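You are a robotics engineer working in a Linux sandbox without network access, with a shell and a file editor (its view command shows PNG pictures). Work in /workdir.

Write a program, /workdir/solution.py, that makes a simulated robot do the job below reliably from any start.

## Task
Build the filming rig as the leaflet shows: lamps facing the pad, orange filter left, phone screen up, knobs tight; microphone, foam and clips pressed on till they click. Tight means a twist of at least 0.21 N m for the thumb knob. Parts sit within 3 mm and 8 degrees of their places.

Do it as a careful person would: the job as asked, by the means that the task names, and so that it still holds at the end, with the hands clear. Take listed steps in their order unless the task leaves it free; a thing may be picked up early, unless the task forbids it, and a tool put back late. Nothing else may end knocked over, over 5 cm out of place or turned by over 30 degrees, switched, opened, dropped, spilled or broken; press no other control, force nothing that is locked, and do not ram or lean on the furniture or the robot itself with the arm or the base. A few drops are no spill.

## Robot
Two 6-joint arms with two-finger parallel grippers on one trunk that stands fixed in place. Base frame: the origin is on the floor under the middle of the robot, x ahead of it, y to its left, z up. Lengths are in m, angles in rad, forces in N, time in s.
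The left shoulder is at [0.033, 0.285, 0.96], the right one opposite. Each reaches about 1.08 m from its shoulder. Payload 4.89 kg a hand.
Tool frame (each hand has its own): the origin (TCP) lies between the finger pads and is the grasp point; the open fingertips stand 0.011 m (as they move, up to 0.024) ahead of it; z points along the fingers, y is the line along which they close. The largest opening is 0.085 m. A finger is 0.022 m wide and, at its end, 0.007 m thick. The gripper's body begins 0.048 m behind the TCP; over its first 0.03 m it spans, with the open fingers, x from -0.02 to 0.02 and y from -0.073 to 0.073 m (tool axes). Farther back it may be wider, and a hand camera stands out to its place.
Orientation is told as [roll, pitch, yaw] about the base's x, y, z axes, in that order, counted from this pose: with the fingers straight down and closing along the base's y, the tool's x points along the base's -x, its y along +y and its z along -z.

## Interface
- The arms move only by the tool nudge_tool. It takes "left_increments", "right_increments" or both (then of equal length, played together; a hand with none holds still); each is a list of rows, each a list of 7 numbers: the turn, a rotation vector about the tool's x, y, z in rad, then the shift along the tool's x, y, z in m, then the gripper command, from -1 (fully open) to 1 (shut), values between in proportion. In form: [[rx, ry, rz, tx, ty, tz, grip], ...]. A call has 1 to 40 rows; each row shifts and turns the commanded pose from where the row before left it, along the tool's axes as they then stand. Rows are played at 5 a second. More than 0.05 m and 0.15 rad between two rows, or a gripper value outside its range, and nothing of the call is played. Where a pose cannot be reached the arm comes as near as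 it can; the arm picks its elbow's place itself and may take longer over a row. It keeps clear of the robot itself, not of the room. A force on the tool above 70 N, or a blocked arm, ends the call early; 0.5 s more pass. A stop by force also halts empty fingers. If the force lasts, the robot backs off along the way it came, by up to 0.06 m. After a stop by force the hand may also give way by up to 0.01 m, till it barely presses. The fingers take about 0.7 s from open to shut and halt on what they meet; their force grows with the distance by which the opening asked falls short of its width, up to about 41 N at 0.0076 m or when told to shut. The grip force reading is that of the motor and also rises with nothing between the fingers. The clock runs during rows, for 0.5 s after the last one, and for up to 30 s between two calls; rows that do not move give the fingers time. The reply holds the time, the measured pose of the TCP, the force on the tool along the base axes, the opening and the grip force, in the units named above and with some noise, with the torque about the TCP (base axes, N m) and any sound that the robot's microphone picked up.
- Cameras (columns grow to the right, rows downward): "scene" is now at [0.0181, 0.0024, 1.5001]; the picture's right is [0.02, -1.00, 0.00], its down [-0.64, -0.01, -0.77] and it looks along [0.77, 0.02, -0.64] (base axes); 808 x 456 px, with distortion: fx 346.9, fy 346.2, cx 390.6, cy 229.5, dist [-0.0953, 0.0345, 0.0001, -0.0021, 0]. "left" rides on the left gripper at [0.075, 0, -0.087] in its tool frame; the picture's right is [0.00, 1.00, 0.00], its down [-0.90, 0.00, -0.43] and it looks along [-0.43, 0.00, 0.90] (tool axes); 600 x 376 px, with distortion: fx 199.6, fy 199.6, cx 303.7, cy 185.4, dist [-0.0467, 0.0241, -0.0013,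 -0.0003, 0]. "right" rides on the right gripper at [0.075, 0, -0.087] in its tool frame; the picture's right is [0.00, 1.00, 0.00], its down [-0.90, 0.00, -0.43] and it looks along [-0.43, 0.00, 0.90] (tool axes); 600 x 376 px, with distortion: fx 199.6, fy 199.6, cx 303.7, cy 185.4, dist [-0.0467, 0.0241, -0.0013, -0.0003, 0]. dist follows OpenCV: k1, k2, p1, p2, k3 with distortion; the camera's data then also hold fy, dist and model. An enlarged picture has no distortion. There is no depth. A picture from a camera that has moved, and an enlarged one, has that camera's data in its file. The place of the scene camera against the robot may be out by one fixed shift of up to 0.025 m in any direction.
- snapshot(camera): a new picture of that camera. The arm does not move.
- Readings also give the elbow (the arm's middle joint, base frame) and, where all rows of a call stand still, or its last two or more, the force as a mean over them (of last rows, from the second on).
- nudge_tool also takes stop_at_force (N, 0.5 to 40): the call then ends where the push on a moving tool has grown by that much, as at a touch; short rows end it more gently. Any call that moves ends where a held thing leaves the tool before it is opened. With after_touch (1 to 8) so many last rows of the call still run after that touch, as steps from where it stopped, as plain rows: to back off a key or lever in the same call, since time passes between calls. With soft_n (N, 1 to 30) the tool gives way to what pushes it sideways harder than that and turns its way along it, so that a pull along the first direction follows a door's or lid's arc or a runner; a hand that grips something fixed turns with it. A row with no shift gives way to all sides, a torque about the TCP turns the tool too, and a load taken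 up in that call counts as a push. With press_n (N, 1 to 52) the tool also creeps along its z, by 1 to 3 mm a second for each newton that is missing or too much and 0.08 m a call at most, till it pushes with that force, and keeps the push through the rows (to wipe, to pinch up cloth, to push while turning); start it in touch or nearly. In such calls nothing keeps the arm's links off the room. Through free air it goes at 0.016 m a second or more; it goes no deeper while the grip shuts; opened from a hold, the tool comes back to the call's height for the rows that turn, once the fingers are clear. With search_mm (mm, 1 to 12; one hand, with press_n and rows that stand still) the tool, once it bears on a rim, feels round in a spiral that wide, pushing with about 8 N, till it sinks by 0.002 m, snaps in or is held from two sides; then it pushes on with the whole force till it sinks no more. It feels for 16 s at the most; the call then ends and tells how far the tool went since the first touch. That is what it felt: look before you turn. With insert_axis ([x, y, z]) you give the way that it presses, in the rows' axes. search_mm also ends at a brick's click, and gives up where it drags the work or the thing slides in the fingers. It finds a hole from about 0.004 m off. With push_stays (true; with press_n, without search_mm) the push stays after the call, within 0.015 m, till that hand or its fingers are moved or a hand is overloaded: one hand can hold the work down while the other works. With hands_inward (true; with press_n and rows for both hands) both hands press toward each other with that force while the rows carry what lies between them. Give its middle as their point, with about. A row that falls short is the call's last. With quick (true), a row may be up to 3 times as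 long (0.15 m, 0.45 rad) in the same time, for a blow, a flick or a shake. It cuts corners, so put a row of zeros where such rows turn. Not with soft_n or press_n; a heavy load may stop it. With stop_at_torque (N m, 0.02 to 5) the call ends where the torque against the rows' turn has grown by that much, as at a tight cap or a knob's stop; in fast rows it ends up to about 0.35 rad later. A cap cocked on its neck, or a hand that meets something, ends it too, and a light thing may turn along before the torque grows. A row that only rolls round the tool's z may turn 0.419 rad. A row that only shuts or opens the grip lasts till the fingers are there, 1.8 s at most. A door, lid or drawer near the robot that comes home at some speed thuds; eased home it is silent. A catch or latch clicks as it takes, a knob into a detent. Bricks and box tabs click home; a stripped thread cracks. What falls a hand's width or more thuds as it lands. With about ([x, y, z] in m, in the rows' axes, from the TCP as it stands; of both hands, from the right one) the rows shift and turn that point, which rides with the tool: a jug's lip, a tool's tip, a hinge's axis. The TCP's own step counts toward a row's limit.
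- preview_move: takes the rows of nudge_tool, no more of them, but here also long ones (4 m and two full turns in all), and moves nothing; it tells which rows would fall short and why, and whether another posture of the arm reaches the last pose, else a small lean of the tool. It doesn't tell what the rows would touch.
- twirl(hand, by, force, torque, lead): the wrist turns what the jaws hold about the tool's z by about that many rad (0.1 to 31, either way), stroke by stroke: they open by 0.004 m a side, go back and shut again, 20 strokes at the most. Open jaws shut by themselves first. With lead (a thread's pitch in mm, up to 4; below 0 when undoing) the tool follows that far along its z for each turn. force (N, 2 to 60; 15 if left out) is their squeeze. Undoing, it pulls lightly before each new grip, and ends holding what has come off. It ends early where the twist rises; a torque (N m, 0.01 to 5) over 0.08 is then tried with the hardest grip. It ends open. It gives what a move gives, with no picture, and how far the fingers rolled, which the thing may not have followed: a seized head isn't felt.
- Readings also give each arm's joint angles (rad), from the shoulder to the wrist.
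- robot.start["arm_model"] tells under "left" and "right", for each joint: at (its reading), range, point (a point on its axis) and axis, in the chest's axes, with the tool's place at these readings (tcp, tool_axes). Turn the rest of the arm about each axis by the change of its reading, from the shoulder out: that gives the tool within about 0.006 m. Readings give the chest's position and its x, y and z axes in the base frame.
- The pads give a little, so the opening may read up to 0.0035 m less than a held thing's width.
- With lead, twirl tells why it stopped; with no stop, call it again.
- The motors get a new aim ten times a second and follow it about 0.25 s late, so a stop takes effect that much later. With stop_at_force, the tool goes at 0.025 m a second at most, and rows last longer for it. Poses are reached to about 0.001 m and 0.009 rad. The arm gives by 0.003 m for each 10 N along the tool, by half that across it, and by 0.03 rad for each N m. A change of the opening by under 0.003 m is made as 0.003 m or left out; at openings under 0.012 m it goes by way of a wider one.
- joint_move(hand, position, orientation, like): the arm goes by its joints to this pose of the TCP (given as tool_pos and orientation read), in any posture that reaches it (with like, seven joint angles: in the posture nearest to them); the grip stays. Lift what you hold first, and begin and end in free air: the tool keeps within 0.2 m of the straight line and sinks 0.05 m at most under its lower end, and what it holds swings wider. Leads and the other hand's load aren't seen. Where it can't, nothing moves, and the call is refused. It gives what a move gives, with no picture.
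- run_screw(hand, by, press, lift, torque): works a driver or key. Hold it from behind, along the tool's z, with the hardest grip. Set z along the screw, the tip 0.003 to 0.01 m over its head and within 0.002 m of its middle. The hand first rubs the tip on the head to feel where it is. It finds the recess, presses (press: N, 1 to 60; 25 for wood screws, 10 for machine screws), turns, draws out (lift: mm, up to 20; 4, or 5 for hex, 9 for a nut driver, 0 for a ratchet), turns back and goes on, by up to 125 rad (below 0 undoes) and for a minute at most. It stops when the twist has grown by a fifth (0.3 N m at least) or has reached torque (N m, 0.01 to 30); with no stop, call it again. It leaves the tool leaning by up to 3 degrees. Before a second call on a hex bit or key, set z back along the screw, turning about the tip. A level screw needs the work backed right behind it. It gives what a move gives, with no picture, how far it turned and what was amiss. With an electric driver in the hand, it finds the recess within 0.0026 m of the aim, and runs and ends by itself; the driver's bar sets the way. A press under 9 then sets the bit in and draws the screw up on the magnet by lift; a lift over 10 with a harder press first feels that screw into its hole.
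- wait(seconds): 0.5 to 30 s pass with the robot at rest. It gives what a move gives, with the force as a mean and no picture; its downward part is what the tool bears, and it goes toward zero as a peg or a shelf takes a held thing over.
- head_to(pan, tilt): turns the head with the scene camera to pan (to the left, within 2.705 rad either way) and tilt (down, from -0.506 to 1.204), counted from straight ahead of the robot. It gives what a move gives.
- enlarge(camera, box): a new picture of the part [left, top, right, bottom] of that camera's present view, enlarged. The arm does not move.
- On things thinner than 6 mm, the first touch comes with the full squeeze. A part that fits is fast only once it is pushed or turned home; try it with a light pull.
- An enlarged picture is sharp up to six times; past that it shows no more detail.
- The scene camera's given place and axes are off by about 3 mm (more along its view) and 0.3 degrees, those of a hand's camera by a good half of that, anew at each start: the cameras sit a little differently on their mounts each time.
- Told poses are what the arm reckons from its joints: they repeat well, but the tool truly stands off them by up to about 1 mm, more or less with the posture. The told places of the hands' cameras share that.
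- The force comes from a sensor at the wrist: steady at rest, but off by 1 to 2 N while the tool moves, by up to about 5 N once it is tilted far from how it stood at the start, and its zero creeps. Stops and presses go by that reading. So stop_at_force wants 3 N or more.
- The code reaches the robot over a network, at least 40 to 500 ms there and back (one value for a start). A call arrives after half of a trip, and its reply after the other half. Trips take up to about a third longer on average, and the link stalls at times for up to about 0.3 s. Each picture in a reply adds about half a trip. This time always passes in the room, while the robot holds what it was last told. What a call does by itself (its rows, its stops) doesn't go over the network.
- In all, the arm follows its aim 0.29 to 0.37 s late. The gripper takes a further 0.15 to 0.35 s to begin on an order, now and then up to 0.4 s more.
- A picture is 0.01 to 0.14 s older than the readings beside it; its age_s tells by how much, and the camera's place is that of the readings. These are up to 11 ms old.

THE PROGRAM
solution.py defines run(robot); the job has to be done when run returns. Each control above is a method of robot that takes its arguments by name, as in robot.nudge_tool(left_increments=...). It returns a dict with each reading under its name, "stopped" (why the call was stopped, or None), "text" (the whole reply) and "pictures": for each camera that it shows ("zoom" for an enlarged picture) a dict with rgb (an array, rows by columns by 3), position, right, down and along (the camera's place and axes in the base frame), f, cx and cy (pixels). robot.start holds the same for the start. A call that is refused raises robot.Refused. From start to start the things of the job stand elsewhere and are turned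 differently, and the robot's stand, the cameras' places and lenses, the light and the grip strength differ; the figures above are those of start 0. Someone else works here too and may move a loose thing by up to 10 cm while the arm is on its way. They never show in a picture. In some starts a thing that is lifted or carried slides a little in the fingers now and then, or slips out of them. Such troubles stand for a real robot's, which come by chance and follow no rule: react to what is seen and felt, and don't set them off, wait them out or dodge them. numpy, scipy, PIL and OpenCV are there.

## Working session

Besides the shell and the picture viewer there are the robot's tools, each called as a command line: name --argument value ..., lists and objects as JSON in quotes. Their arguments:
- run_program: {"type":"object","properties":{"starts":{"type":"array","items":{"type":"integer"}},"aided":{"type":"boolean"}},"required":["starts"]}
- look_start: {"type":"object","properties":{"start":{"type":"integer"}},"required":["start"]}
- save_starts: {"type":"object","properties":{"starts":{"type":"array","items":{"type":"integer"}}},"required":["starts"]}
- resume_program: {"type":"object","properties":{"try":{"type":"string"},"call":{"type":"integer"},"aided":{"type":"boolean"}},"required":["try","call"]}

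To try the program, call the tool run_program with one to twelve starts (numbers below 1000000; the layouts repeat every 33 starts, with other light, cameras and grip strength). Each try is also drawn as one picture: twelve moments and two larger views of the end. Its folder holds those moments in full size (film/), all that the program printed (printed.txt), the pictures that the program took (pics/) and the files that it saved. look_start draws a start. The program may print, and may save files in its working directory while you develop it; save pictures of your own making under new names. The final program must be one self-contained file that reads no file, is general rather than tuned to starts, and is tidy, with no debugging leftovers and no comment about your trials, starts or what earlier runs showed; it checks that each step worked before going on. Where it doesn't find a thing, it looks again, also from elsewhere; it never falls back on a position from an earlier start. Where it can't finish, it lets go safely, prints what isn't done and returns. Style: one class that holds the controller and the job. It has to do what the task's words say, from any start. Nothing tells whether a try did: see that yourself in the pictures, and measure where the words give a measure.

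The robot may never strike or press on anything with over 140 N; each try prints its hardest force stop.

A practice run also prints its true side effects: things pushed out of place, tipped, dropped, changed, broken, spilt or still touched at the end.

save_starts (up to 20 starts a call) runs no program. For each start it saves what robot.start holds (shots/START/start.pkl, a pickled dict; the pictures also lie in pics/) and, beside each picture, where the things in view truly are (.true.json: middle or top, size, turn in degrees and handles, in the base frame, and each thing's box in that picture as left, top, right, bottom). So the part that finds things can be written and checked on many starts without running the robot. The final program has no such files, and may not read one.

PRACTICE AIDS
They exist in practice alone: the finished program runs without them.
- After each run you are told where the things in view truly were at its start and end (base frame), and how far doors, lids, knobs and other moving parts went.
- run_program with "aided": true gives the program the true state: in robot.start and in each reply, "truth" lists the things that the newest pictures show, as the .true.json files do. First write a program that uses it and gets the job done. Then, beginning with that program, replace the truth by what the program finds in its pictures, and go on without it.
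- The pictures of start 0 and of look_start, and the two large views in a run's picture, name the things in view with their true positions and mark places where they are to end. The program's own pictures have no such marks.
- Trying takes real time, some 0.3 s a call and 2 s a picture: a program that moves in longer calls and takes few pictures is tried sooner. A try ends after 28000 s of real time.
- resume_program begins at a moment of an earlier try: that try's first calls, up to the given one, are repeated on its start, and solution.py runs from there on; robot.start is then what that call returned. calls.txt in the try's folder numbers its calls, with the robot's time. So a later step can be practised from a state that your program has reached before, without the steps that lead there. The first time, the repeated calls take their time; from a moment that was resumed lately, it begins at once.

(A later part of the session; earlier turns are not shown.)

```bash
cd /workdir && sed -n 300,600p src/o_act.py
```

```text
        self.clear_way(hand)
        self.set_gap(hand, 0)
        self.travel(hand, shifted(tool, 0.015 * out))
        hand.retreat = [hand.aim, shifted(hand.aim, 0.015 * Z)]
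        self.creep(hand, shifted(tool, -0.015 * out), 5, 1.3 * MM)
        self.push(hand, force, out)
        log("PRESSED", spot.name, 1000 * (self.measured(hand) - tool)[:3, 3] @ out)  #D
        self.draw_back(hand)
        self.relocate(thing, shifted(thing.pose, -(self.misfit(spot, thing, thing.pose)[0] @ out) * out))

    def stroke(self, hand, knob):
        """The longest turn that the hand can give the knob with little tilt, as tool poses around its rim's middle."""
        rim, best = pose(place(knob.pose, KNOB_RIM)), []
        for tilt in np.radians([0, 10, -10, 20, -20, 30, -30, 40, -40, 50, -50]):
            grip = pose(turn=rot(tilt * Y) @ DOWN) @ pose((6 * MM - tip_reach(0.032)) * Z)
            poses = np.array([pose(turn=rot(-yaw * Z)) @ grip for yaw in np.arange(0, 4 * np.pi, STROKE_STEP)])
            free = np.min([reach_room(hand.name, rim @ poses @ pose(-back * Z)) for back in (0, APPROACH)], 0) > 0.004
            free &= self.clearance(hand, rim @ poses, hand_balls(KNOB_GAP), self.obstacles(knob)) > MM
            ends = np.flatnonzero(np.r_[True, ~free, True])
            longest = np.diff(ends).argmax()
            arc = poses[ends[longest]:ends[longest + 1] - 1]
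            if len(arc) > len(best) and len(best) < 14:
                best = arc[max(0, len(arc) // 2 - 15):][:31]
        return best

    def twist(self, hand, knob):
        """The torque on the tool about the knob's axis."""
        lever = self.measured(hand)[:3, 3] - knob.pose[:3, 3]
        return (self.reading(hand, "ft_torque") + np.cross(lever, self.reading(hand, "ft_force")))[2]

    def drift(self, hand, knob, poses):
        """How the twist that the wrist reads changes along a stroke with open jaws, as a tilted tool swings round."""
        marks, readings = np.arange(0, len(poses), 2 + len(poses) // 16), [self.twist(hand, knob)]
        for last, mark in zip(marks, marks[1:]):
            self.play(hand, poses[last + 1:mark + 1])
            readings.append(self.twist(hand, knob))
        self.play(hand, poses[:marks[-1]][::-1])
        curve = np.polyval(np.polyfit(marks, readings, 2), np.arange(len(poses)))
        log("  drift", np.array(readings), curve[marks])  #D
        return curve - curve[0]

    def tighten(self, knob):
        """Runs a knob that sits on its stud down stroke by stroke, and turns it on in small steps till it is tight."""
        hand, arc = max(((hand, self.stroke(hand, knob)) for hand in self.hands.values()),
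                        key=lambda pair: len(pair[1]) and min(len(pair[1]), 14) - 5 * pair[1][0][2, 2] + 0.01 * len(pair[1]))
        if len(arc) < 5:
            raise Trouble("the hand has no room to turn it")
        log("stroke", hand.name, len(arc), np.degrees(angle(arc[0][:3, 2], -Z)))  #D
        self.clear_way(hand)
        self.set_gap(hand, KNOB_GAP)
        self.travel(hand, pose(place(knob.pose, KNOB_RIM)) @ arc[0] @ pose(-APPROACH * Z))
        turned, seen, snug, drift = 0.0, -np.inf, False, None
        while turned < 3 * THREAD:
            if turned > seen + 6:
                view, seen = self.shoot(hand, place(knob.pose, knob.shape.middle), 0.025), turned
                T, support = refine(knob.shape, knob.pose, [view], [0.001, 0.001, 0.002, 0.005, 0.005, 1e-4], self.others(knob))
                log("knob", "turned %.1f support %.2f" % (turned, support), moved(knob.pose, T, knob.shape), 1000 * T[:3, 3]); show("knob", [view], [(knob.shape, T)])  #D
                if support < 0.5:
                    raise Trouble("it is not on its stud")
                knob.pose = T
            poses, done = pose(place(knob.pose, KNOB_RIM)) @ arc, 0
            hand.retreat = [poses[0] @ pose(-APPROACH * Z)]
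            self.settle(hand, poses[0], -poses[0][:3, 2], within=0.6 * MM)
            drift = self.drift(hand, knob, poses) if drift is None else drift
            idle = self.twist(hand, knob) + drift
            self.set_gap(hand, 0)
            if not snug:
                pieces = np.array_split(poses[1:], min(1 + int(np.ptp(drift) / 0.06), len(arc) // 3))
                snug = not all(self.play(hand, piece, stop_at_torque=0.12) for piece in pieces)
                done = np.abs(poses - hand.aim).max((1, 2)).argmin()
            twists = [0.0]
            while snug and done < len(arc) - 1 and min(twists[-2:]) < TIGHT and twists[-1] < 1.3 * TIGHT and len(twists) < 40:
                step = np.clip(TIGHT - twists[-1], 0.02, 0.08)
                axis = pose(knob.pose[:3, 3])
                self.play(hand, [axis @ pose(turn=rot(-step * Z)) @ inv(axis) @ hand.aim], 3)
                done += step / STROKE_STEP
                twists.append(self.twist(hand, knob) - idle[int(done)])
                snug = len(twists) < 6 or max(twists) > 0.09
            log("  stroke", "done %.1f" % done, snug, np.array(twists), "open %.1f" % (1000 * self.opening(hand)))  #D
            hand.retreat, borne = [hand.aim @ pose(-APPROACH * Z)], self.twist(hand, knob)
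            self.set_gap(hand, KNOB_GAP)
            log("  borne", borne - self.twist(hand, knob), "turned", turned + done * STROKE_STEP)  #D
            if twists[-1] >= TIGHT and borne - self.twist(hand, knob) > 0.85 * TIGHT:
                return self.draw_back(hand)
            turned += done * STROKE_STEP
            knob.pose = shifted(knob.pose, -done * STROKE_STEP * LEAD * Z * (not snug))
            self.play(hand, poses[int(done):0:-1], 0)
        raise Trouble("it does not get tight")

    def misfit(self, spot, thing, T):
        """How far a part at that pose is shifted and turned from its seat."""
        seat, middle = self.seat(spot)[0], thing.shape.middle * Z
        turn = np.linalg.norm(rotvec((inv(seat @ like_turns(thing.kind.turns)) @ T)[:, :3, :3]), axis=1).min()
        shift = place(T, middle) - place(seat, middle)
        shift[2] -= np.clip(shift[2], -THREAD * LEAD, 0) * (spot.kind == "knob")
        return shift, angle(T[:3, 2], seat[:3, 2]) if thing.kind.turns == ROUND else turn

    def in_seat(self, thing, spot, views, within):
        """Whether the views show the part that near to its seat; None if it is hidden. A lamp may have slid along its shoe."""
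        (seat, way), shape, others = self.seat(spot), thing.shape, self.others(thing)
        seats = seat @ like_turns(thing.kind.turns)
        T, support = max((refine(shape, guess, views, [min(0.4 * within, 0.002)] * 2 + [0.002] + [0.02] * 3, others)
                          for guess in (seats[np.abs(seats - thing.pose).sum((1, 2)).argmin()], thing.pose)), key=lambda fit: fit[1])
        shift, turn = self.misfit(spot, thing, T)
        log("RESULT", spot.name, len(views), "%.2f" % support, 1000 * shift, "%.1f deg" % np.degrees(turn)); show("result", views, [(shape, T)], others)  #D
        if support < 0.45:
            return None if sum(len(visible_edges(shape, T, view, others)) for view in views) < 40 else False
        self.relocate(thing, T)
        shift -= np.clip(shift @ unit(way), 0, 0.01) * unit(way) * (spot.kind == "lamp")
        return np.linalg.norm(shift) < within and turn < 40 * within and shape.radius * angle(T[:3, 2], seat[:3, 2]) < 2 * within

    def slid_out(self, spot):
        """Whether the part of that place is a lamp that has left the end of its shoe."""
        out = self.misfit(spot, spot.part, spot.part.pose)[0] @ unit(self.seat(spot)[1])
        return spot.kind == "lamp" and out > (4 * MM if spot.part.pressed else 1.8 * MM)

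    def confirm(self, thing, spot, views, within):
        """Whether the part sits in its place, as far as can be seen; if the views leave a doubt, it is looked at closely."""
        if self.in_seat(thing, spot, views, within):
            return True
        host, point, radius = spot.host.part, place(thing.pose, thing.shape.middle), thing.shape.radius
        views = self.look_around(self.nearest_hand(point), point, radius + 0.03, max(0.19, 2 * radius), 3, thing=thing)
        T, support = refine(host.shape, host.pose, views, [0.002, 0.002, 0.001, 0.006, 0.006, 0.01], self.others(host))
        if support > 0.45:
            self.relocate(host, T)
        return self.in_seat(thing, spot, views, within) in (True, None)

    def click_in(self, hand, spot):
        """Presses the held part home. Nothing guides a clip along the bridge, so it is also tried a little to each side."""
        clicks, above, along = self.clicks, shifted(hand.aim, 3 * MM * Z), spot.host.part.pose[:3, 0]
        self.set_gap(hand, 0)
        self.push(hand, 24)
        for aside in (2.2, -2.2, 4.4, -4.4, 0) if spot.kind == "clip" else ():
            if self.clicks == clicks:
                start = shifted(above, aside * MM * along)
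                self.play(hand, path([hand.aim, shifted(hand.aim, (above - hand.aim)[2, 3] * Z), start], 0.003), stop_at_force=10)
                self.creep(hand, shifted(start, -0.01 * Z), 6, 1.3 * MM)
                log("CLIP ASIDE", aside, self.clicks - clicks)  #D
                self.push(hand, 24)

    def fit(self, hand, spot, like):
        """Puts the held part into its place."""
        thing, clicks = hand.load, self.clicks
        self.insert(hand, spot, like)
        if spot.kind in CLICKING and self.clicks == clicks:
            self.click_in(hand, spot)
        self.release(hand)
        self.secure(hand, thing, spot, clicks)

    def secure(self, hand, thing, spot, clicks):
        """Presses a part that stands in its seat till there is one more click, if it is to click, and checks how it sits."""
        if spot.kind in CLICKING and not thing.pressed:
            for force in (28, 34, 40):
                if self.clicks == clicks:
                    self.press_home(thing, spot, force)
            if self.clicks == clicks:
                raise Trouble("it gives no click", look=False)
            thing.pose[:3, 3], thing.pressed = self.seat(spot)[0][:3, 3], True
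        point = place(thing.pose, thing.shape.middle)
        in_sight = angle(point - (hand.aim @ hand.mount)[:3, 3], hand.aim[:3, 2]) < 0.7
        if not self.confirm(thing, spot, [self.shoot(hand, point, thing.shape.radius + 0.02)] if in_sight else [], leeway(thing)):
            raise Trouble("it does not sit in its place", look=False)
        thing.host, spot.part = spot.host.part, thing
        spot.fast = spot.kind != "knob" and not self.slid_out(spot)

    def fasten(self, spot):
        """Tightens a knob that is on its stud, or pushes a lamp back to the end of its shoe."""
        if spot.kind == "knob":
            self.tighten(spot.part)
        else:
            self.press_home(spot.part, spot, 7)
        spot.fast = spot.part.pressed = True

    # ------------------------------------------------------------ the job

    def holder(self, thing):
        return next((hand for hand in self.hands.values() if hand.load is thing), None)

    def choose(self, spots):
        """The next of these places to fill, with the part for it; mishaps step through the other choices."""
        things = [thing for thing in self.loose() if thing.kind.name in [spot.kind for spot in spots]]
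        costs = {}
        for (i, thing), (j, spot) in product(enumerate(things), enumerate(spots)):
            if thing.kind.name == spot.kind and thing.pose is not None:
                seat, way = self.goal(spot)
                there = self.holder(thing).aim if self.holder(thing) else thing.pose
                distance = np.linalg.norm(seat[:3, 3] - there[:3, 3])
                costs[i, j] = distance + (-9 if self.holder(thing) or distance < 0.01 else min(self.plan(thing, [(seat, 0)], way)[0], 3))
        if not costs:
            raise Trouble("its part can't be found")
        order = sorted(costs, key=lambda pair: 1.01 * costs[pair] + costs.get((1 - pair[0], 1 - pair[1]), 0) * (costs[pair] > 0))
        i, j = order[self.mishaps // 2 % len(order) * (costs[order[0]] > 0)]
        return things[i], spots[j]

    def set_aside(self, thing):
        """Moves a loose part that is in the way to free ground."""
        self.inspect(thing)
        up = max(all_ups(thing.kind), key=lambda way: thing.pose[2, :3] @ way)
        options = [option for option in self.parking(thing, [up]) if np.linalg.norm((option[0] - thing.pose)[:3, 3]) > 0.06]
        move = self.plan(thing, options, LIFT * Z)[1]
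        if move is None:
            raise Trouble("another part is in the way")
        self.pick(thing, move)
        self.put_down(move.hand, move.target)

    def neighbours(self, thing, T, within):
        """The other loose parts that come that near to a part at that pose, the nearest first."""
        points = place(T, np.vstack([thing.shape.edge, thing.shape.skin]))
        gaps = [(gap_to(other.shape, other.pose, points, 0.0).min(), other) for other in self.loose()
                if other is not thing and other.pose is not None and not self.holder(other)]
        return [other for gap, other in sorted(gaps, key=lambda pair: pair[0]) if gap < within]

    def bring(self, thing, spot):
        """Takes a part to its place, by way of regrips where it needs them."""
        for hand in self.hands.values():
            if hand.load is thing:
                self.measure_hold(hand)
                return self.fit(hand, spot, np.eye(4))
            if hand.load:
                self.put_down(hand)
        for _ in range(6):
            self.inspect(thing)
            (seat, way), (shift, turn) = self.goal(spot), self.misfit(spot, thing, thing.pose)
            if np.linalg.norm(shift) < leeway(thing) + 3 * MM * (spot.kind in ("microphone", "foam")) and turn < 40 * leeway(thing) and self.mishaps % 3 < 2:
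                return self.secure(self.nearest_hand(seat[:3, 3]), thing, spot, self.clicks)
            crowd = self.neighbours(thing, seat, 4 * MM)
            cost, move = self.plan(thing, [(seat, 0)], way)
            if cost > 2 and not crowd:
                cost, move = self.plan(thing, [(seat, 0)], way, self.parking(thing, thing.kind.stands))
            if move is None and spot.kind in FLAT and thing.pose[2, 2] < 0.8:
                move = self.plan_turning(thing, seat, way)
            if move is None or crowd:
                crowd += self.neighbours(thing, thing.pose, 0.04) + self.neighbours(thing, seat, 0.04)
                if not crowd:
                    raise Trouble("no grip serves", look=False)
                self.set_aside(crowd[0])
                continue
            log("PLAN", spot.name, "%.2f" % cost, move.hand.name, move.last, "tilt", np.degrees([angle((T @ move.grip)[:3, 2], -Z) for T in (thing.pose, move.target)]), "w", 1000 * move.width)  #D
            if move.last and spot.kind in LOFTY:
                self.find_seat(move.hand, spot, inv(seat) @ move.target, inv(move.grip))
            self.pick(thing, move)
            if move.last:
                return self.fit(move.hand, spot, inv(seat) @ move.target)
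            self.put_down(move.hand, move.target)
        raise Trouble("it can't be stood up")

    def next_step(self):
        """The first step of the leaflet that is not done; empty if all are."""
        return next((step for step in self.steps if not all(spot.fast for spot in step)), [])

    def advance(self):
        """Takes the job one part further. Tells whether the rig is built and checked."""
        for hand in self.hands.values():
            self.draw_back(hand)
        if self.stale:
            self.take_stock()
        step = self.next_step()
        slack = [spot for spot in step if spot.part and not spot.fast]
        if not step:
            self.check_rig()
            self.stale = bool(self.loose())
            return not self.next_step()
        if slack:
            self.fasten(slack[0])
        else:
            self.bring(*self.choose([spot for spot in step if spot.part is None]))
        return False

    def build(self):
        """Works through the leaflet as far as it gets, takes the hands away and tells what is left undone."""
        built, reason = False, "the parts do not stay in their places"
        for _ in range(60):
            if checkpoint(self, (self.next_step() or [Record(kind="end")])[0].kind): raise SystemExit  #D
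            try:
                built, self.mishaps = self.advance(), 0
            except (Trouble, self.robot.Refused) as trouble:
                log("TROUBLE", trouble)  #D
                self.mishaps, reason = self.mishaps + 1, str(trouble)
                self.stale |= getattr(trouble, "look", True) or self.mishaps % 3 == 0
            if built or self.mishaps == 9:
                break
        for hand in self.hands.values():
            try:
                self.draw_back(hand)
                if hand.load:
                    self.put_down(hand)
                self.follow(hand, PARKED[hand.name])
            except (Trouble, self.robot.Refused) as trouble:
                print(f"The {hand.name} hand stays where it is, as {trouble}.")
        undone = [spot.name for step in self.steps for spot in step if not spot.fast] or ["the last check"]
        print("The rig is built." if built else f"Not done, as {reason}: {', '.join(undone)}.")


def run(robot):
    RigBuilder(robot).build()
```

```bash
cd /workdir && cat src/a_geom.py src/b_shapes.py; grep -B1 "TROUBLE it is not where" logs/*.log | grep "pick upright"
```

```text
"""Builds the overhead filming rig of the leaflet with two arms.

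Parts are found by matching solid models to the pictures of the hand cameras. Grips and paths are
planned against those models, tumbled parts are stood up by regripping, every part is measured
in the hand before it is fitted, and every step is checked by feel and by sight.
Shapes are given in mm, everything else is in m and rad. Poses are 4 x 4 matrices.
"""
from itertools import islice, product
from types import SimpleNamespace as Record

import cv2
import numpy as np
from scipy.spatial import ConvexHull, cKDTree
from scipy.spatial.transform import Rotation

MM = 0.001
X, Y, Z = np.eye(3)
DOWN = np.diag([-1.0, 1.0, -1.0])
TABLE, MAT = 0.74, 0.748
TONES = ("red", "orange", "yellow", "green", "blue", "white", "dark", "black", "hole", "slate", "felt", "brass", "steel")


# ---------------------------------------------------------------- poses

def rot(vector):
    return Rotation.from_rotvec(vector).as_matrix()


def rotvec(matrix):
    return Rotation.from_matrix(matrix).as_rotvec()


def pose(position=(0, 0, 0), turn=None):
    T = np.eye(4)
    T[:3, 3] = position
    if turn is not None:
        T[:3, :3] = turn
    return T


def inv(T):
    out = np.zeros(np.shape(T))
    out[..., :3, :3] = np.swapaxes(T[..., :3, :3], -1, -2)
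    out[..., :3, 3] = -np.einsum("...ji,...j->...i", T[..., :3, :3], T[..., :3, 3])
    out[..., 3, 3] = 1
    return out


def place(T, points):
    """Points carried by one pose or by a stack of poses."""
    points = np.asarray(points, float)
    if points.ndim == 1:
        return T[..., :3, :3] @ points + T[..., :3, 3]
    return points @ np.swapaxes(T[..., :3, :3], -1, -2) + T[..., None, :3, 3]


def shifted(T, offset):
    out = np.array(T)
    out[..., :3, 3] += offset
    return out


def unit(v):
    return v / np.maximum(np.linalg.norm(v, axis=-1, keepdims=True), 1e-12)


def angle(a, b):
    return np.arccos(np.clip(np.sum(unit(a) * unit(b), -1), -1, 1))


def turn_onto(a, b):
    """The smallest rotation that takes direction a to direction b."""
    axis = np.cross(a, b)
    if np.linalg.norm(axis) < 1e-9:
        axis = np.cross(a, X if abs(a[0]) < 0.9 else Y)
    return rot(unit(axis) * angle(a, b))


# ---------------------------------------------------------------- solid models

def box(xs, ys, zs, tone, radius=0.0, pillow=False):
    """A block whose upright edges may be rounded; a pillow is rounded on all edges."""
    if pillow:
        layers = [(radius * (1 - np.cos(a)), radius * (1 - np.sin(a))) for a in np.radians([0, 30, 60, 90])]
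        return np.vstack([box((xs[0] + i, xs[1] - i), (ys[0] + i, ys[1] - i), (zs[0] + j, zs[1] - j), tone,
                              radius - 0.9 * i)[0] for i, j in layers]), tone
    if radius:
        outline = [(cx + radius * np.cos(a), cy + radius * np.sin(a))
                   for k, (cx, cy) in enumerate([(xs[1] - radius, ys[1] - radius), (xs[0] + radius, ys[1] - radius),
                                                 (xs[0] + radius, ys[0] + radius), (xs[1] - radius, ys[0] + radius)])
                   for a in (k + np.array([0, 1 / 3, 2 / 3, 1])) * np.pi / 2]
    else:
        outline = [(x, y) for x in xs for y in ys]
    return np.array([(x, y, z) for x, y in outline for z in zs]) * MM, tone


def lathe(profile, tone, at=(0, 0)):
    """A convex body of revolution from (radius, z) pairs."""
    turns = np.arange(24) * np.pi / 12
    return np.array([(at[0] + r * np.cos(a), at[1] + r * np.sin(a), z) for r, z in profile for a in turns]) * MM, tone


def panel(xs, ys, zs, normal, tone):
    """A rectangular opening or marking on a face; one of the three ranges is a single number."""
    spans = [np.broadcast_to(s, 2) for s in (xs, ys, zs)]
    a, b = [k for k in range(3) if not normal[k]]
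    corners = np.tile([float(s[0]) for s in spans], (4, 1))
    corners[[1, 2], a], corners[[2, 3], b] = spans[a][1], spans[b][1]
    return corners * MM, normal, tone


def disc(radius, z, normal, tone, at=(0, 0)):
    """A round opening or marking on a level face."""
    return lathe([(radius, z)], tone, at)[0], normal, tone


def both(width):
    return -width, width


def span(a, b):
    return min(a, b), max(a, b)


def depths(shape, points):
    """How far each point lies outside of each solid of the shape (below zero: inside)."""
    return np.maximum.reduceat(points @ shape.planes[:, :3].T + shape.planes[:, 3], shape.first, axis=-1)


def hidden(shape, points, eye, shrink=0.25 * MM):
    """Which points have the shape between them and the eye."""
    a = points @ shape.planes[:, :3].T + shape.planes[:, 3] + shrink
    b = (eye - points) @ shape.planes[:, :3].T
    t = -a / np.where(np.abs(b) < 1e-12, 1e-12, b)
    enter = np.maximum.reduceat(np.where(b < -1e-12, t, 0), shape.first, axis=1)
    leave = np.minimum.reduceat(np.where(b < -1e-12, 1, t), shape.first, axis=1)
    return (np.maximum(enter, 0) < np.minimum(leave, 1)).any(1)


def along_edge(a, b, pitch):
    count = max(1, round(np.linalg.norm(b - a) / pitch))
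    return a + (b - a) * (np.arange(count)[:, None] + 0.5) / count


def make_shape(solids, marks=(), pitch=2.0):
    """Planes, edge samples and coloured surface samples of a union of convex solids."""
    pitch *= MM
    hulls = [ConvexHull(points) for points, _ in solids]
    planes = [np.unique(hull.equations.round(7) + 0.0, axis=0) for hull in hulls]
    shape = Record(planes=np.vstack(planes), first=np.cumsum([0] + [len(p) for p in planes[:-1]]),
                   solids=[points for points, _ in solids], tones=[tone for _, tone in solids], pitch=pitch, aspects={})
    shape.corners = np.vstack(shape.solids)
    shape.low, shape.high = shape.corners.min(0), shape.corners.max(0)
    shape.middle = (shape.low + shape.high) / 2
    shape.radius = np.linalg.norm(shape.corners - shape.middle, axis=1).max()
    tones = np.array(shape.tones)
    random = np.random.default_rng(0)
    edges, skin = [], []
    for k, hull in enumerate(hulls):
        normals = hull.equations[:, :3]
        for i, corners in enumerate(hull.points[hull.simplices]):
            area = np.linalg.norm(np.cross(corners[1] - corners[0], corners[2] - corners[0])) / 2
            count = int(area / (1.5 * pitch) ** 2 + random.random())
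            skin += [(p, normals[i], tones[k]) for p in random.dirichlet([1, 1, 1], count) @ corners]
            for j, other in enumerate(hull.neighbors[i]):
                n1, n2 = normals[i], normals[other]
                if other < i or n1 @ n2 > 0.9999:
                    continue
                a, b = np.delete(corners, j, 0)
                if np.linalg.norm(b - a) < 0.45 * pitch * random.random():
                    continue
                points = along_edge(a, b, pitch)
                on1, on2 = unit(n1 * (n1 @ n2) - n2), unit(n2 * (n1 @ n2) - n1)
                over1, over2, beyond = (depths(shape, points + 0.1 * MM * v) < 0 for v in (n1 + on1, n2 + on2, n1 + n2))
                for p, c1, c2, c3 in zip(points, over1, over2, beyond):
                    flush = c1.any() != c2.any() and not c3.any()
                    if c1.any() and c2.any() or flush and tones[(c1 | c2).argmax()] <= tones[k]:
                        continue
                    face1, face2 = (n2 if c1.any() else n1), (n1 if c2.any() else n2)
                    edges.append((p, p, unit(b - a), face1, face2, n1 @ n2 < 0.75, 0.5 if c3.any() else 1.0))
    skin = [s for s in skin if depths(shape, s[0] + 0.1 * MM * s[1]).min() > 0]
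    for outline, normal, tone in marks:
        middle = outline.mean(0)
        for a, b in zip(outline, np.roll(outline, -1, 0)):
            edges += [(p, p + 1.5 * MM * normal, unit(b - a), normal, normal, True, 1.0) for p in along_edge(a, b, pitch)]
        outward = np.cross(np.roll(outline, -1, 0) - outline, normal)
        outward *= np.sign(np.sum(outward * (outline - middle), 1))[:, None]
        skin = [(p, n, tone if n @ normal > 0.9 and abs((p - middle) @ normal) < 2 * MM
                 and (np.sum((p - outline) * outward, 1) < 0).all() else old) for p, n, old in skin]
    shape.edge, shape.probe, shape.tangent, shape.face1, shape.face2, shape.sharp, shape.weight = map(np.array, zip(*edges))
    shape.skin, shape.skin_normal, shape.skin_tone = map(np.array, zip(*[(p, n, TONES.index(t)) for p, n, t in skin]))
    return shape


# Places on the base, whose x runs to the rig's right and y to its back.
PAD_AT, RING_AT, SHOE_AT, SOCKET_AT = (0, -10), (55, 64.3), (85, -50), (110, 30)


def part_shapes():
    """The parts, each with z up as it stands in the rig and its origin under its middle."""
    sides = (-1, 1)
    base = [box(both(134.8), both(84.9), (0, 8), "slate", 2), lathe([(11, 8), (11, 25)], "slate", RING_AT)]
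    base_marks = [disc(7.8, 25, Z, "slate", RING_AT), disc(6.4, 23.6, Z, "hole", RING_AT)]
    for s in sides:
        shoe, socket = SHOE_AT[0] * s, SOCKET_AT[0] * s
        base += [box(span(29.85 * s, 33.85 * s), (-69.9, 49.9), (8, 12), "slate"),
                 box(both(29.85), span(PAD_AT[1] + 56.1 * s, PAD_AT[1] + 59.9 * s), (8, 12), "slate"),
                 box((socket - 15.85, socket + 15.85), (14.15, 45.85), (8, 39.5), "slate", 3),
                 box((shoe - 13.55, shoe + 13.55), (-39.8, -36.7), (8, 14.7), "steel")]
        base_marks.append(panel((socket - 10.3, socket + 10.3), (19.7, 40.3), 39, Z, "hole"))
        for t in sides:
            base += [box(span(shoe + 10.5 * t, shoe + 13.55 * t), (-62.2, -39.8), (8, 12.5), "steel"),
                     box(span(shoe + 6.75 * t, shoe + 13.55 * t), (-59.2, -39.8), (12.5, 14.7), "steel")]

    lamp = [box((-16, 10), both(19.85), (9.2, 49), "dark", 2), box(both(6), both(6), (3.1, 9.2), "dark"),
            box(both(10), both(10), (0, 3.1), "steel", 2), box((10, 16.3), both(19.85), (9.2, 12), "dark")]
    lamp += [box((10, 16.3), span(18.1 * s, 19.85 * s), (12, 49), "dark") for s in sides]
    lamp += [box((14.3, 16.3), span(15.1 * s, 18.1 * s), (12, 46), "dark") for s in sides]
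    lamp_marks = [panel((-12.1, 0.05), both(14), 49, Z, "hole"), panel(10, both(15.2), (14.7, 46.3), X, "white")]

    bridge = [box(span(56 * s, 65 * s), both(31.4), (0, 7.5), "red") for s in sides]
    for s in sides:
        bridge += [box(span(65 * s, 124.4 * s), both(13), (0, 7.5), "red", 3),
                   box(both(56), span(21 * s, 31.4 * s), (0, 7.5), "red"),
                   box(span(63.2 * s, 65.9 * s), both(31.4), (7.5, 12.3), "red")]
        for t in sides:
            bridge += [box(span(18.1 * s, 63.2 * s), span(28.7 * t, 31.4 * t), (7.5, 12.3), "red"),
                       box(span(31 * s, 49 * s), span(31.4 * t, 35.9 * t), (0, 3.3), "red")]
    bridge_marks = [disc(4.6, z, n, "hole", (SOCKET_AT[0] * s, 0)) for s in sides for z, n in ((7.5, Z), (0, -Z))]

    def gel(tone):
        return make_shape([box(both(1.55), both(17.45), (0, 42.6), tone), box(both(1.55), both(17.45), (42.6, 52), "black")])

    return {
        "base": make_shape(base, base_marks, 3),
        "pad": make_shape([box(both(29.1), both(55.2), (0, 13), "white", 2.5, True)],
                          [panel(both(27), span(a * s, b * s), 13, Z, "red")
                           for s in sides for a, b in ((30.1, 31.8), (35, 40.9), (44, 45.9))], 3),
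        "microphone": make_shape([lathe([(5, 0), (6, 1), (6, 15)], "steel"), lathe([(8.9, 15), (8.9, 70)], "black"),
                                  lathe([(7.1, 70), (7.1, 85.8), (5.4, 87.6)], "steel")]),
        "foam": make_shape([lathe([(15, 0), (15, 24), (12, 30), (6, 34)], "red")], [disc(9, 0, -Z, "red"), disc(7.2, 1.5, -Z, "hole")]),
        "lamp": make_shape(lamp, lamp_marks),
        "battery": make_shape([box(both(5.4), both(13.35), (0, 31.2), "white"),
                               box(both(5.4), both(13.35), (31.2, 37.8), "green")]),
        "orange filter": gel("orange"),
        "blue filter": gel("blue"),
        "upright": make_shape([box(both(9.85), both(9.85), (0, 149.7), "steel"),
                               lathe([(4, 149.7), (4, 170.6), (3, 171.6)], "steel")], pitch=3),
        "bridge": make_shape(bridge, bridge_marks, 3),
        "knob": make_shape([lathe([(8, 0), (8, 6.5)], "dark"), lathe([(15.9, 6.5), (15.9, 18.5)], "dark")],
                           [disc(4.2, 18.5, Z, "hole")]),
        "phone": make_shape([box(both(62.5), both(28), (0, 9), "steel", 2.5, True)],
                            [panel(both(59.8), both(25.6), 9, Z, "black")], 3),
        "clip": make_shape([box(both(8), both(35.5), (14.2, 18), "yellow")]
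                           + [box(both(8), span(32.3 * s, 35.5 * s), (0, 14.2), "yellow") for s in sides]),
    }


def fixture_shapes():
    """The parts of a hand that its camera sees, and what else stands on the table."""
    outline = [(s * (5.95 + 5 * np.cos(a)), 6 + 5 * np.sin(a)) for s in (-1, 1) for a in np.radians([0, 30, 60, 90])]
    outline += [(-10.95, -26.35), (10.95, -26.35)]
    tips = [(np.array([(x, s * y, z) for x, z in outline for y in ys]) * MM, tone)
            for s in (-1, 1) for ys, tone in (((42.6, 44.1), "black"), ((44.1, 49.2), "steel"))]

    def stand(x, y, length, width, height):
        return box((x - length / 2, x + length / 2), (y - width / 2, y + width / 2), (8, 8 + height), "brass")

    def tray(side, stands):
        stands += [stand(120, 100 * side, 33, 33, 16), stand(-35, 15 * side, 45, 15, 12)]
        return make_shape([box(both(155), both(140), (0, 8), "brass")] + stands, [panel(both(150), both(135), 8, Z, "felt")], 5)

    wedge = np.array([(x, y, z) for x, z in ((0, 0), (60, 129), (125, 269), (200, 0)) for y in range(-300, 301, 100)]) * MM
    finger = [(np.array([(x, y, z - 11) for x, z in outline for y in (0, 7)]) * MM, "black"),
              box(both(7.5), (7, 14), (-45, -8), "black"), box(both(19.5), (1, 30), (-75, -38), "black")]
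    return {"finger": make_shape(finger, pitch=5), "palm": make_shape([box(both(20), both(38), (-130, -48), "black")], pitch=10),
            "arm": make_shape([box((-110, 400), both(110), (-450, 40), "black")], pitch=50),
            "fingertips": make_shape(tips, pitch=1), "leaflet": make_shape([(wedge, "white")], pitch=10),
            "left tray": tray(-1, [stand(x, 100, 12, 18, 10) for x in (-95, 95)]),
            "right tray": tray(1, [stand(110, -90, 26, 26, 14)] + [stand(x, -90, 12, 36, 8) for x in (-90, -10)])}
logs/028_start19.log-1314  3275 pick upright right gap 39.7 support 0.60 d [ 0.6 -4.7  0.1] r [0.1 0.1 0.7]
logs/028_start19.log-1370  3455 pick upright left gap 39.7 support 0.51 d [ 0.1  4.8 -0. ] r [-0.1  0.   0.4]
logs/028_start19.log-1415  3594 pick upright left gap 39.7 support 0.71 d [ 0.9 -1.   0.2] r [0.  0.2 0.3]
logs/028_start19.log-1460  3738 pick upright right gap 39.7 support 0.81 d [ 0.3 -5.3 -0. ] r [ 0.1 -0.  -0.3]
logs/028_start19.log-1504  3883 pick upright left gap 39.7 support 0.80 d [-0.3 -7.1  0. ] r [ 0.1  0.  -0.2]
```

```bash
cd /workdir && cat src/c_vision.py src/d_arm.py
```

```text
# ---------------------------------------------------------------- pictures

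def project(view, points):
    """Pixels and depths of points in an undistorted view."""
    local = (points - view.pose[:3, 3]) @ view.pose[:3, :3]
    depth = np.maximum(local[..., 2], 1e-3)
    return local[..., :2] / depth[..., None] * view.f + view.centre, depth


def in_frame(view, pixels, border=2):
    height, width = view.rgb.shape[:2]
    inside = (pixels > border) & (pixels + border < np.array([width - 1, height - 1], np.float32))
    return inside[..., 0] & inside[..., 1]


def unblocked(view, points, others):
    """Which points none of the other things, given as (shape, pose), hide."""
    eye, free = view.pose[:3, 3], np.ones(len(points), bool)
    if not len(points):
        return free
    middle = points.mean(0)
    spread, sight = np.linalg.norm(points - middle, axis=1).max(), eye - middle
    for shape, T in list(others) + view.blockers:
        offset = place(T, shape.middle) - middle
        if np.linalg.norm(offset - sight * np.clip(offset @ sight / (sight @ sight), 0, 1)) < shape.radius + spread:
            back = inv(T)
            free &= ~hidden(shape, place(back, points), place(back, eye), -0.2 * MM)
    return free


def visible_edges(shape, T, view, others=(), most=None):
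    """Indices of the edge samples that the view shows."""
    eye = place(inv(T), view.pose[:3, 3])
    sight = unit(eye - shape.edge)
    front1, front2 = np.sum(sight * shape.face1, 1), np.sum(sight * shape.face2, 1)
    shown = np.where(shape.sharp, np.maximum(front1, front2) > 0.02, front1 * front2 < 0)
    index = np.flatnonzero(shown & (np.abs(np.sum(sight * shape.tangent, 1)) < 0.97))
    index = index[in_frame(view, project(view, place(T, shape.edge[index]))[0], 4)]
    if most and len(index) > most:
        index = index[np.linspace(0, len(index) - 1, most).astype(int)]
    index = index[~hidden(shape, shape.probe[index], eye)]
    return index[unblocked(view, place(T, shape.edge[index]), others)]


def edge_profiles(shape, T, view, reach, others):
    """Looks across each model edge that the view shows, that far, for sharp edges in the picture; soft shadows count little.

    Gives the edges' points, their directions across, and for each step of one grain that way an edge's strength and exact offset.
    """
    index = visible_edges(shape, T, view, others, 400)
    if len(index) < 3:
        return []
    points, tangents = place(T, shape.edge[index]), shape.tangent[index] @ T[:3, :3].T
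    normals, (pixels, depth) = unit(np.cross(points - view.pose[:3, 3], tangents)), project(view, points)
    grain = depth / view.f
    across, along = (project(view, points + grain[:, None] * way)[0] - pixels for way in (normals, tangents))
    count = int(reach / np.median(grain)) + 10
    steps = np.arange(-count, count + 1)
    grid = pixels[:, None] + steps[:, None] * across[:, None]
    levels = sum(cv2.remap(view.sharp, (grid + slide * unit(along)[:, None]).astype(np.float32), None, cv2.INTER_LINEAR,
                           borderMode=cv2.BORDER_REPLICATE)
                 for slide in np.linspace(-1, 1, 4) * max(2, 0.8 * MM / np.median(grain)))
    change = np.gradient(levels, axis=1)
    slope = np.linalg.norm(change, axis=2)
    contrast = (slope - np.linalg.norm(cv2.GaussianBlur(change, (17, 1), 4), axis=2)) / levels.mean(2)
    before, after = np.roll(slope, 1, 1), np.roll(slope, -1, 1)
    strength = np.sqrt(np.clip((contrast - 0.004) / 0.03, 0, 1)) * ((slope >= before) & (slope > after) & (np.abs(steps) < count - 3))
    offset = steps + 0.5 * (after - before) / np.maximum(2 * slope - before - after, 1e-3)
    return [Record(points=points, normals=normals, grain=grain, weight=shape.weight[index], strength=strength,
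                   offset=offset * grain[:, None])]


def moved_by(T, move, pivot):
    """The pose after a shift and a turn about the pivot, given as six numbers."""
    return pose(pivot + move[:3], rot(move[3:])) @ shifted(T, -pivot)


def vote(profiles, pivot, spread):
    """The move that brings most model edges onto edges of the pictures; the spread's columns span the likely moves."""
    random, best = np.random.default_rng(3), np.zeros((1, 6))
    for blur, scale, tries, count in ((0.7 * MM, 1.2, 2000, 12), (0.45 * MM, 0.35, 100, 5), (0.3 * MM, 0.12, 100, 1)):
        moves = np.vstack([best, np.repeat(best, tries, 0) + scale * random.normal(size=(tries * len(best), 6))])
        scores = -0.006 * sum(p.weight.sum() for p in profiles) * np.sum(moves ** 2, 1)
        for p in profiles:
            width, size = max(blur / np.median(p.grain), 0.8), p.strength.shape[1]
            fits = np.minimum(2.5 * width * cv2.GaussianBlur(p.strength, (2 * int(3 * width) + 1, 1), width), 1)
            J = np.c_[p.normals, np.cross(p.points - pivot, p.normals)] @ spread / p.grain[:, None]
            cells = np.clip(moves.astype(np.float32) @ J.T.astype(np.float32) + size / 2, 0, size - 1).astype(np.int32)
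            scores += fits.take(cells + size * np.arange(len(J), dtype=np.int32)) @ p.weight.astype(np.float32)
        best = moves[np.argsort(-scores)[:count]]
    return spread @ best[0]


def refine(shape, T, views, sigma, others=(), axes=np.eye(3), pivot=None):
    """Fits the pose to the edges in the views; sigma is its freedom (three shifts, three turns about the pivot, in axes).

    Gives the pose and the share of the model's edges that the pictures confirm.
    """
    prior, pivot = T, shape.middle if pivot is None else pivot
    spread = np.kron(np.eye(2), axes) * sigma
    stiffness = np.linalg.inv(spread @ spread.T)
    for number, reach in enumerate((3 * max(sigma[:3]), 1.2 * MM, 0.7 * MM, 0.5 * MM)):
        profiles = [p for view in views for p in edge_profiles(shape, T, view, reach, others)]
        if sum(len(p.points) for p in profiles) < 8:
            return T, 0.0
        if not number:
            T = moved_by(T, vote(profiles, place(T, pivot), spread), place(T, pivot))
            continue
        for p in profiles:
            picks = (p.strength * np.exp(-0.7 * (p.offset / np.maximum(reach, 2 * p.grain[:, None])) ** 2)).argmax(1)
            p.offset, p.strength = (values[np.arange(len(picks)), picks] for values in (p.offset, p.strength))
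        points, normals, grain, weight, strength, offset = map(np.concatenate, zip(*[vars(p).values() for p in profiles]))
        middle, noise, move = place(T, pivot), np.hypot(0.15 * MM, 0.5 * grain), np.zeros(6)
        J = np.c_[normals, np.cross(points - middle, normals)]
        drift = np.r_[middle - place(prior, pivot), rotvec(T[:3, :3] @ prior[:3, :3].T)]
        for _ in range(4):
            trust = weight * strength / (1 + ((offset - J @ move) / np.maximum(0.4 * reach, noise)) ** 2) ** 2 / (4 * noise) ** 2
            move = np.linalg.solve(J.T @ (J * trust[:, None]) + stiffness, J.T @ (trust * offset) - stiffness @ drift)
        T = moved_by(T, move, middle)
    return T, np.sum(weight * strength * (np.abs(offset - J @ move) < 3 * noise)) / weight.sum()


def insight(shape, T, view, others, pivot):
    """How firmly the edges near the pivot that a view would show pin the pose down (shifts, then turns about the pivot)."""
    index = visible_edges(shape, T, view, others)
    points = place(T, shape.edge[index])
    rays = points - view.pose[:3, 3]
    normals = unit(np.cross(rays, shape.tangent[index] @ T[:3, :3].T))
    noise = np.linalg.norm(rays, axis=1) / 80 * np.hypot(1, np.linalg.norm(points - pivot, axis=1) / 0.04)
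    J = np.c_[normals, np.cross(points - pivot, normals)] * (shape.weight[index] / noise)[:, None]
    return J.T @ J


def tone_maps(level):
    """How well each pixel fits each of the TONES: 50 for a good fit, -50 for none."""
    def within(value, low, high, blur):
        return np.clip(np.minimum(value - low, high - value) / blur, -1, 1)

    red, blue = (np.log((level[..., k] - 10) / (level[..., 1] - 10)) for k in (0, 2))
    light = level.max(2) - 20
    light /= max(np.percentile(light, 80), 120)
    grey = np.minimum(within(red, -0.3, 0.16, 0.06), within(blue, -0.1, 0.4, 0.06))
    cool = np.minimum(within(blue - red, 0.02, 0.7, 0.1), within(light, 0.25, 9, 0.15))
    ripple = cv2.blur(np.abs(level[..., 1] / cv2.GaussianBlur(level[..., 1], (0, 0), 2) - 1), (5, 5))
    smooth = np.maximum(within(cv2.erode(ripple, np.ones((7, 7))), -9, 0.012, 0.005), -0.5)
    fits = {
        "red": (within(red, 0.36, 9, 0.12), within(blue, -0.35, 9, 0.1)),
        "orange": (within(red, 0.33, 1.1, 0.1), within(blue, -9, -0.55, 0.15)),
        "yellow": (within(red + blue, -9, -0.22, 0.15), within(red, -0.12, 0.33, 0.06)),
        "green": (within(red, -9, -0.22, 0.12), within(blue, -9, 0.0, 0.06)),
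        "blue": (within(red, -9, -0.36, 0.12), within(blue, 0.05, 9, 0.06)),
        "white": (within(red - blue, -0.15, 0.14, 0.08), within(red, -0.1, 0.1, 0.06), 0.6 * within(light, 0.4, 9, 0.4)),
        "dark": (grey, np.maximum(within(light, -9, 0.7, 0.3), -0.3), smooth),
        "black": (grey, within(light, -9, 0.42, 0.25)),
        "hole": (2 * within(light, -9, 0.2, 0.12),),
        "slate": (cool,),
        "felt": (cool,),
        "brass": (within(red - blue, 0.15, 9, 0.15),),
        "steel": (0.3 * within(red - blue, -0.3, 0.35, 0.1),),
    }
    return (50 * np.stack([np.min(fits[tone], 0) for tone in TONES], -1)).astype(np.int8)


def grain_map(level):
    """The direction of clear edges at each pixel, as cosine and sine of twice its angle, weighted from 0 to 1."""
    dx, dy = (cv2.Sobel(level, -1, k, 1 - k) / level.mean(2, keepdims=True) / 8 for k in (1, 0))
    xx, yy, xy = (dx * dx).sum(2), (dy * dy).sum(2), (dx * dy).sum(2)
    grain = cv2.GaussianBlur(np.dstack([yy - xx, -2 * xy]), (0, 0), 1.2)
    grain /= np.maximum(np.linalg.norm(grain, axis=2), cv2.GaussianBlur(xx + yy, (0, 0), 4) + 0.002)[..., None]
    return grain


def make_view(picture, camera, blockers=()):
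    """An undistorted picture with its camera's pose, prepared for matching."""
    level = picture["rgb"].astype(np.float32) + 20
    view = Record(rgb=picture["rgb"], pose=camera, f=float(picture["f"]), centre=np.array([picture["cx"], picture["cy"]]) - 0.5,
                  sharp=cv2.GaussianBlur(level, (0, 0), 0.7), soft=cv2.GaussianBlur(level, (0, 0), 1.5),
                  blockers=list(blockers), free=np.ones(level.shape[:2], np.uint8))
    view.tones, view.grain = tone_maps(view.sharp), grain_map(view.sharp)
    for shape, T in blockers:
        cover(view, shape.solids, T)
    return view


def copies(views):
    """The same views, to be covered apart from them."""
    return [Record(**{**vars(view), "free": view.free.copy()}) for view in views]


def cover(view, solids, T):
    """Marks the pixels that these solids account for."""
    for points in solids:
        pixels, depth = project(view, place(T, points))
        if np.sum(depth > 0.02) > 2:
            cv2.fillConvexPoly(view.free, cv2.convexHull(pixels[depth > 0.02].round().astype(np.int32)), 0)


def told_pose(picture):
    axes = np.array([picture["right"], picture["down"], picture["along"]], float).T
    return pose(picture["position"], Rotation.from_matrix(axes).as_matrix())


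# ---------------------------------------------------------------- arms and hands

SIDE = {"left": -1.0, "right": 1.0}
SHOULDER = np.array([0.06, -0.42, 0.96])
UPPER_ARM, FOREARM, OFFSET, WRIST, HAND = 0.425, 0.392, 0.134, 0.1, 0.242
FULL_OPEN = 0.085


def joints_of(hand, T):
    """Elbow-up joint angles for tool poses, and the wrist's distance from the shoulder."""
    mirror = np.array([1, SIDE[hand], 1])
    x, z = T[..., :3, 0] * mirror, T[..., :3, 2] * mirror
    wrist = T[..., :3, 3] * mirror - SHOULDER - HAND * z
    q1 = np.arctan2(wrist[..., 1], wrist[..., 0]) - np.arcsin(np.minimum(OFFSET / np.hypot(wrist[..., 0], wrist[..., 1]), 1))
    out = np.stack([np.cos(q1), np.sin(q1), 0 * q1], -1)
    inward = np.cross(Z, out)
    link = unit(np.cross(z, inward))
    end = wrist - WRIST * link
    ahead, up = np.sum(end * out, -1), end[..., 2]
    stretch = np.hypot(ahead, up)
    q3 = np.arccos(np.clip((stretch ** 2 - UPPER_ARM ** 2 - FOREARM ** 2) / (2 * UPPER_ARM * FOREARM), -1, 1))
    q2 = np.arctan2(ahead, up) - np.arctan2(FOREARM * np.sin(q3), UPPER_ARM + FOREARM * np.cos(q3))
    q4 = q2 + q3 + np.pi / 2 - np.arctan2(np.sum(link * out, -1), link[..., 2])
    q6 = np.arctan2(np.sum(np.cross(x, link) * z, -1), -np.sum(link * x, -1))
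    return np.stack([q1, q2, q3, q4, angle(z, -inward), q6], -1), stretch


def arm_at(hand, q):
    """Tool poses for joint angles, and the centres of balls that cover the arm's links."""
    q1, q2, q3, q4, q5, q6 = (q[..., k, None] for k in range(6))
    out = np.concatenate([np.cos(q1), np.sin(q1), 0 * q1], -1)
    inward = np.cross(Z, out)

    def slope(a):
        return np.sin(a) * out + np.cos(a) * Z

    elbow = SHOULDER + UPPER_ARM * slope(q2)
    end = elbow + FOREARM * slope(q2 + q3)
    link = slope(q2 + q3 - q4 + np.pi / 2)
    knuckle = end + OFFSET * inward
    wrist = knuckle + WRIST * link
    z = np.sin(q5) * slope(q2 + q3 - q4 + np.pi) - np.cos(q5) * inward
    x = -np.cos(q6) * link - np.sin(q6) * np.cross(z, link)
    mirror = np.array([1, SIDE[hand], 1])
    T = np.zeros(q.shape[:-1] + (4, 4))
    T[..., :3, :] = np.stack([x * mirror, np.cross(z * mirror, x * mirror), z * mirror, (wrist + HAND * z) * mirror], -1)
    T[..., 3, 3] = 1
    balls = [end + (elbow - end) * k for k in (0, 0.15, 0.3, 0.5)] + [end - 0.03 * inward, end + 0.06 * inward]
    balls += [knuckle - 0.02 * link, knuckle + 0.04 * link, wrist - 0.02 * z, wrist + 0.04 * z]
    return T, np.stack(balls, -2) * mirror


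LINK_RADIUS = 0.068


def reach_room(hand, T):
    """How far tool poses are from the limits of the arm, in m or its like (below zero: beyond)."""
    q, stretch = joints_of(hand, T)
    return np.min([0.812 - stretch, stretch - 0.3, 0.15 * (3.0 - np.abs(q[..., 5])),
                   0.15 * (1.2 - np.abs(q[..., 4] - np.pi / 2))], 0)


def tip_reach(opening):
    """How far the fingertips stand ahead of the tool's origin."""
    return np.sqrt(0.0575 ** 2 - (opening / 2 - 0.0055) ** 2) - 0.033


def hand_balls(opening):
    """Balls (x, y, z, radius) that cover the hand; the first FINGER_BALLS are its fingertips."""
    half, tip = opening / 2 / MM, tip_reach(opening) / MM
    finger = [(x, half + y, tip - z, 0) for x, z in ((-10, 0), (0, 0), (10, 0), (-11, 2), (11, 2)) for y in (0, 7.3)]
    finger += [(x, half + 3.7, tip - z, 3.7) for x in (-7.3, 0, 7.3) for z in (4, 11, 18, 26, 33)]
    finger += [(x, half + 9.5, tip - z, 4) for x in (-3.5, 3.5) for z in (12, 21, 30)]
    inner, outer = np.array([half + 7.5, tip - 45]), np.array([half + 24, tip - 51])
    links = [(x, *(inner + k * ([13, -89] - inner)), 8) for x in (-11, 0, 11) for k in (0, 0.3, 0.6)]
    links += [(x, *(outer + k * ([64, -70 - 0.26 * opening / MM] - outer)), 9)
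              for x in (-6, 6) for k in (0, 0.25, 0.5, 0.75, 1)]
    links += [(0, half + 14, tip - 42, 9), (0, 45, -92, 14)]
    fingers = [(x, s * y, z, r) for group in (finger, links) for s in (-1, 1) for x, y, z, r in group]
    body = [(0, y, z, r) for y, z, r in ((-10, -70, 21), (10, -70, 21), (-18, -92, 28), (18, -92, 28))]
    body += [(0, 0, z, 42) for z in (-125, -150, -175)] + [(-38, y, z, 19) for y in (-8, 8) for z in (-98, -116)]
    body += [(84, 0, -106, 25), (60, 0, -118, 12)]
    return np.array(fingers + body) * MM


FINGER_BALLS = 62


def line(A, B, step=0.02):
    """Poses on the straight way from A to B, without A."""
    shift, turn = B[:3, 3] - A[:3, 3], rotvec(B[:3, :3] @ A[:3, :3].T)
    count = int(max(np.linalg.norm(shift) / step, np.linalg.norm(turn) / (5 * step))) + 1
    return np.array([pose(A[:3, 3] + k * shift, rot(k * turn) @ A[:3, :3]) for k in np.arange(1, count + 1) / count])


def path(stops, step):
    """Poses on the straight ways from stop to stop, without the first."""
    return np.concatenate([line(A, B, step) for A, B in zip(stops, stops[1:])])


def swing(hand, A, B):
    """Poses on the way from A to B by the joints, without A; it starts and ends gently."""
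    qa, qb = joints_of(hand, A)[0], joints_of(hand, B)[0]
    probe = arm_at(hand, np.linspace(qa, qb, 21))[0]
    steps = inv(probe[:-1]) @ probe[1:]
    count = int(26 * max(np.linalg.norm(steps[:, :3, 3], axis=1).max() / 0.045,
                         np.linalg.norm(rotvec(steps[:, :3, :3]), axis=1).max() / 0.14)) + 1
    share = np.arange(1, count + 1) / count
    share -= 0.045 * np.sin(2 * np.pi * share)
    return np.concatenate([arm_at(hand, qa + share[:-1, None] * (qb - qa))[0], B[None]])


def raised(hand, T, height):
    """The pose that much higher, drawn in toward the shoulder as far as reach demands."""
    inward = unit((SHOULDER * [1, SIDE[hand], 1] - T[:3, 3]) * [1, 1, 0])
    options = np.array([shifted(T, height * Z + back * inward) for back in np.arange(0, 0.3, 0.01)])
    return options[np.argmax(reach_room(hand, options) >= min(0.004, reach_room(hand, T)))]


def gap_to(shape, T, points, radii, far=0.05):
    """The distance of each ball from a thing, counted up to far."""
    local = place(inv(T), points)
    gaps = np.linalg.norm(np.maximum(np.maximum(shape.low - local, local - shape.high), 0), axis=-1) - radii
    near = gaps < far
    outside = np.concatenate([depths(shape, batch).min(-1) for batch in np.array_split(local[near], near.sum() // 2000 + 1)])
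    exact = outside - np.broadcast_to(radii, gaps.shape)[near]
    gaps[near] = np.where(outside > 0, np.maximum(exact, gaps[near]), exact)
    return np.minimum(gaps, far)
```

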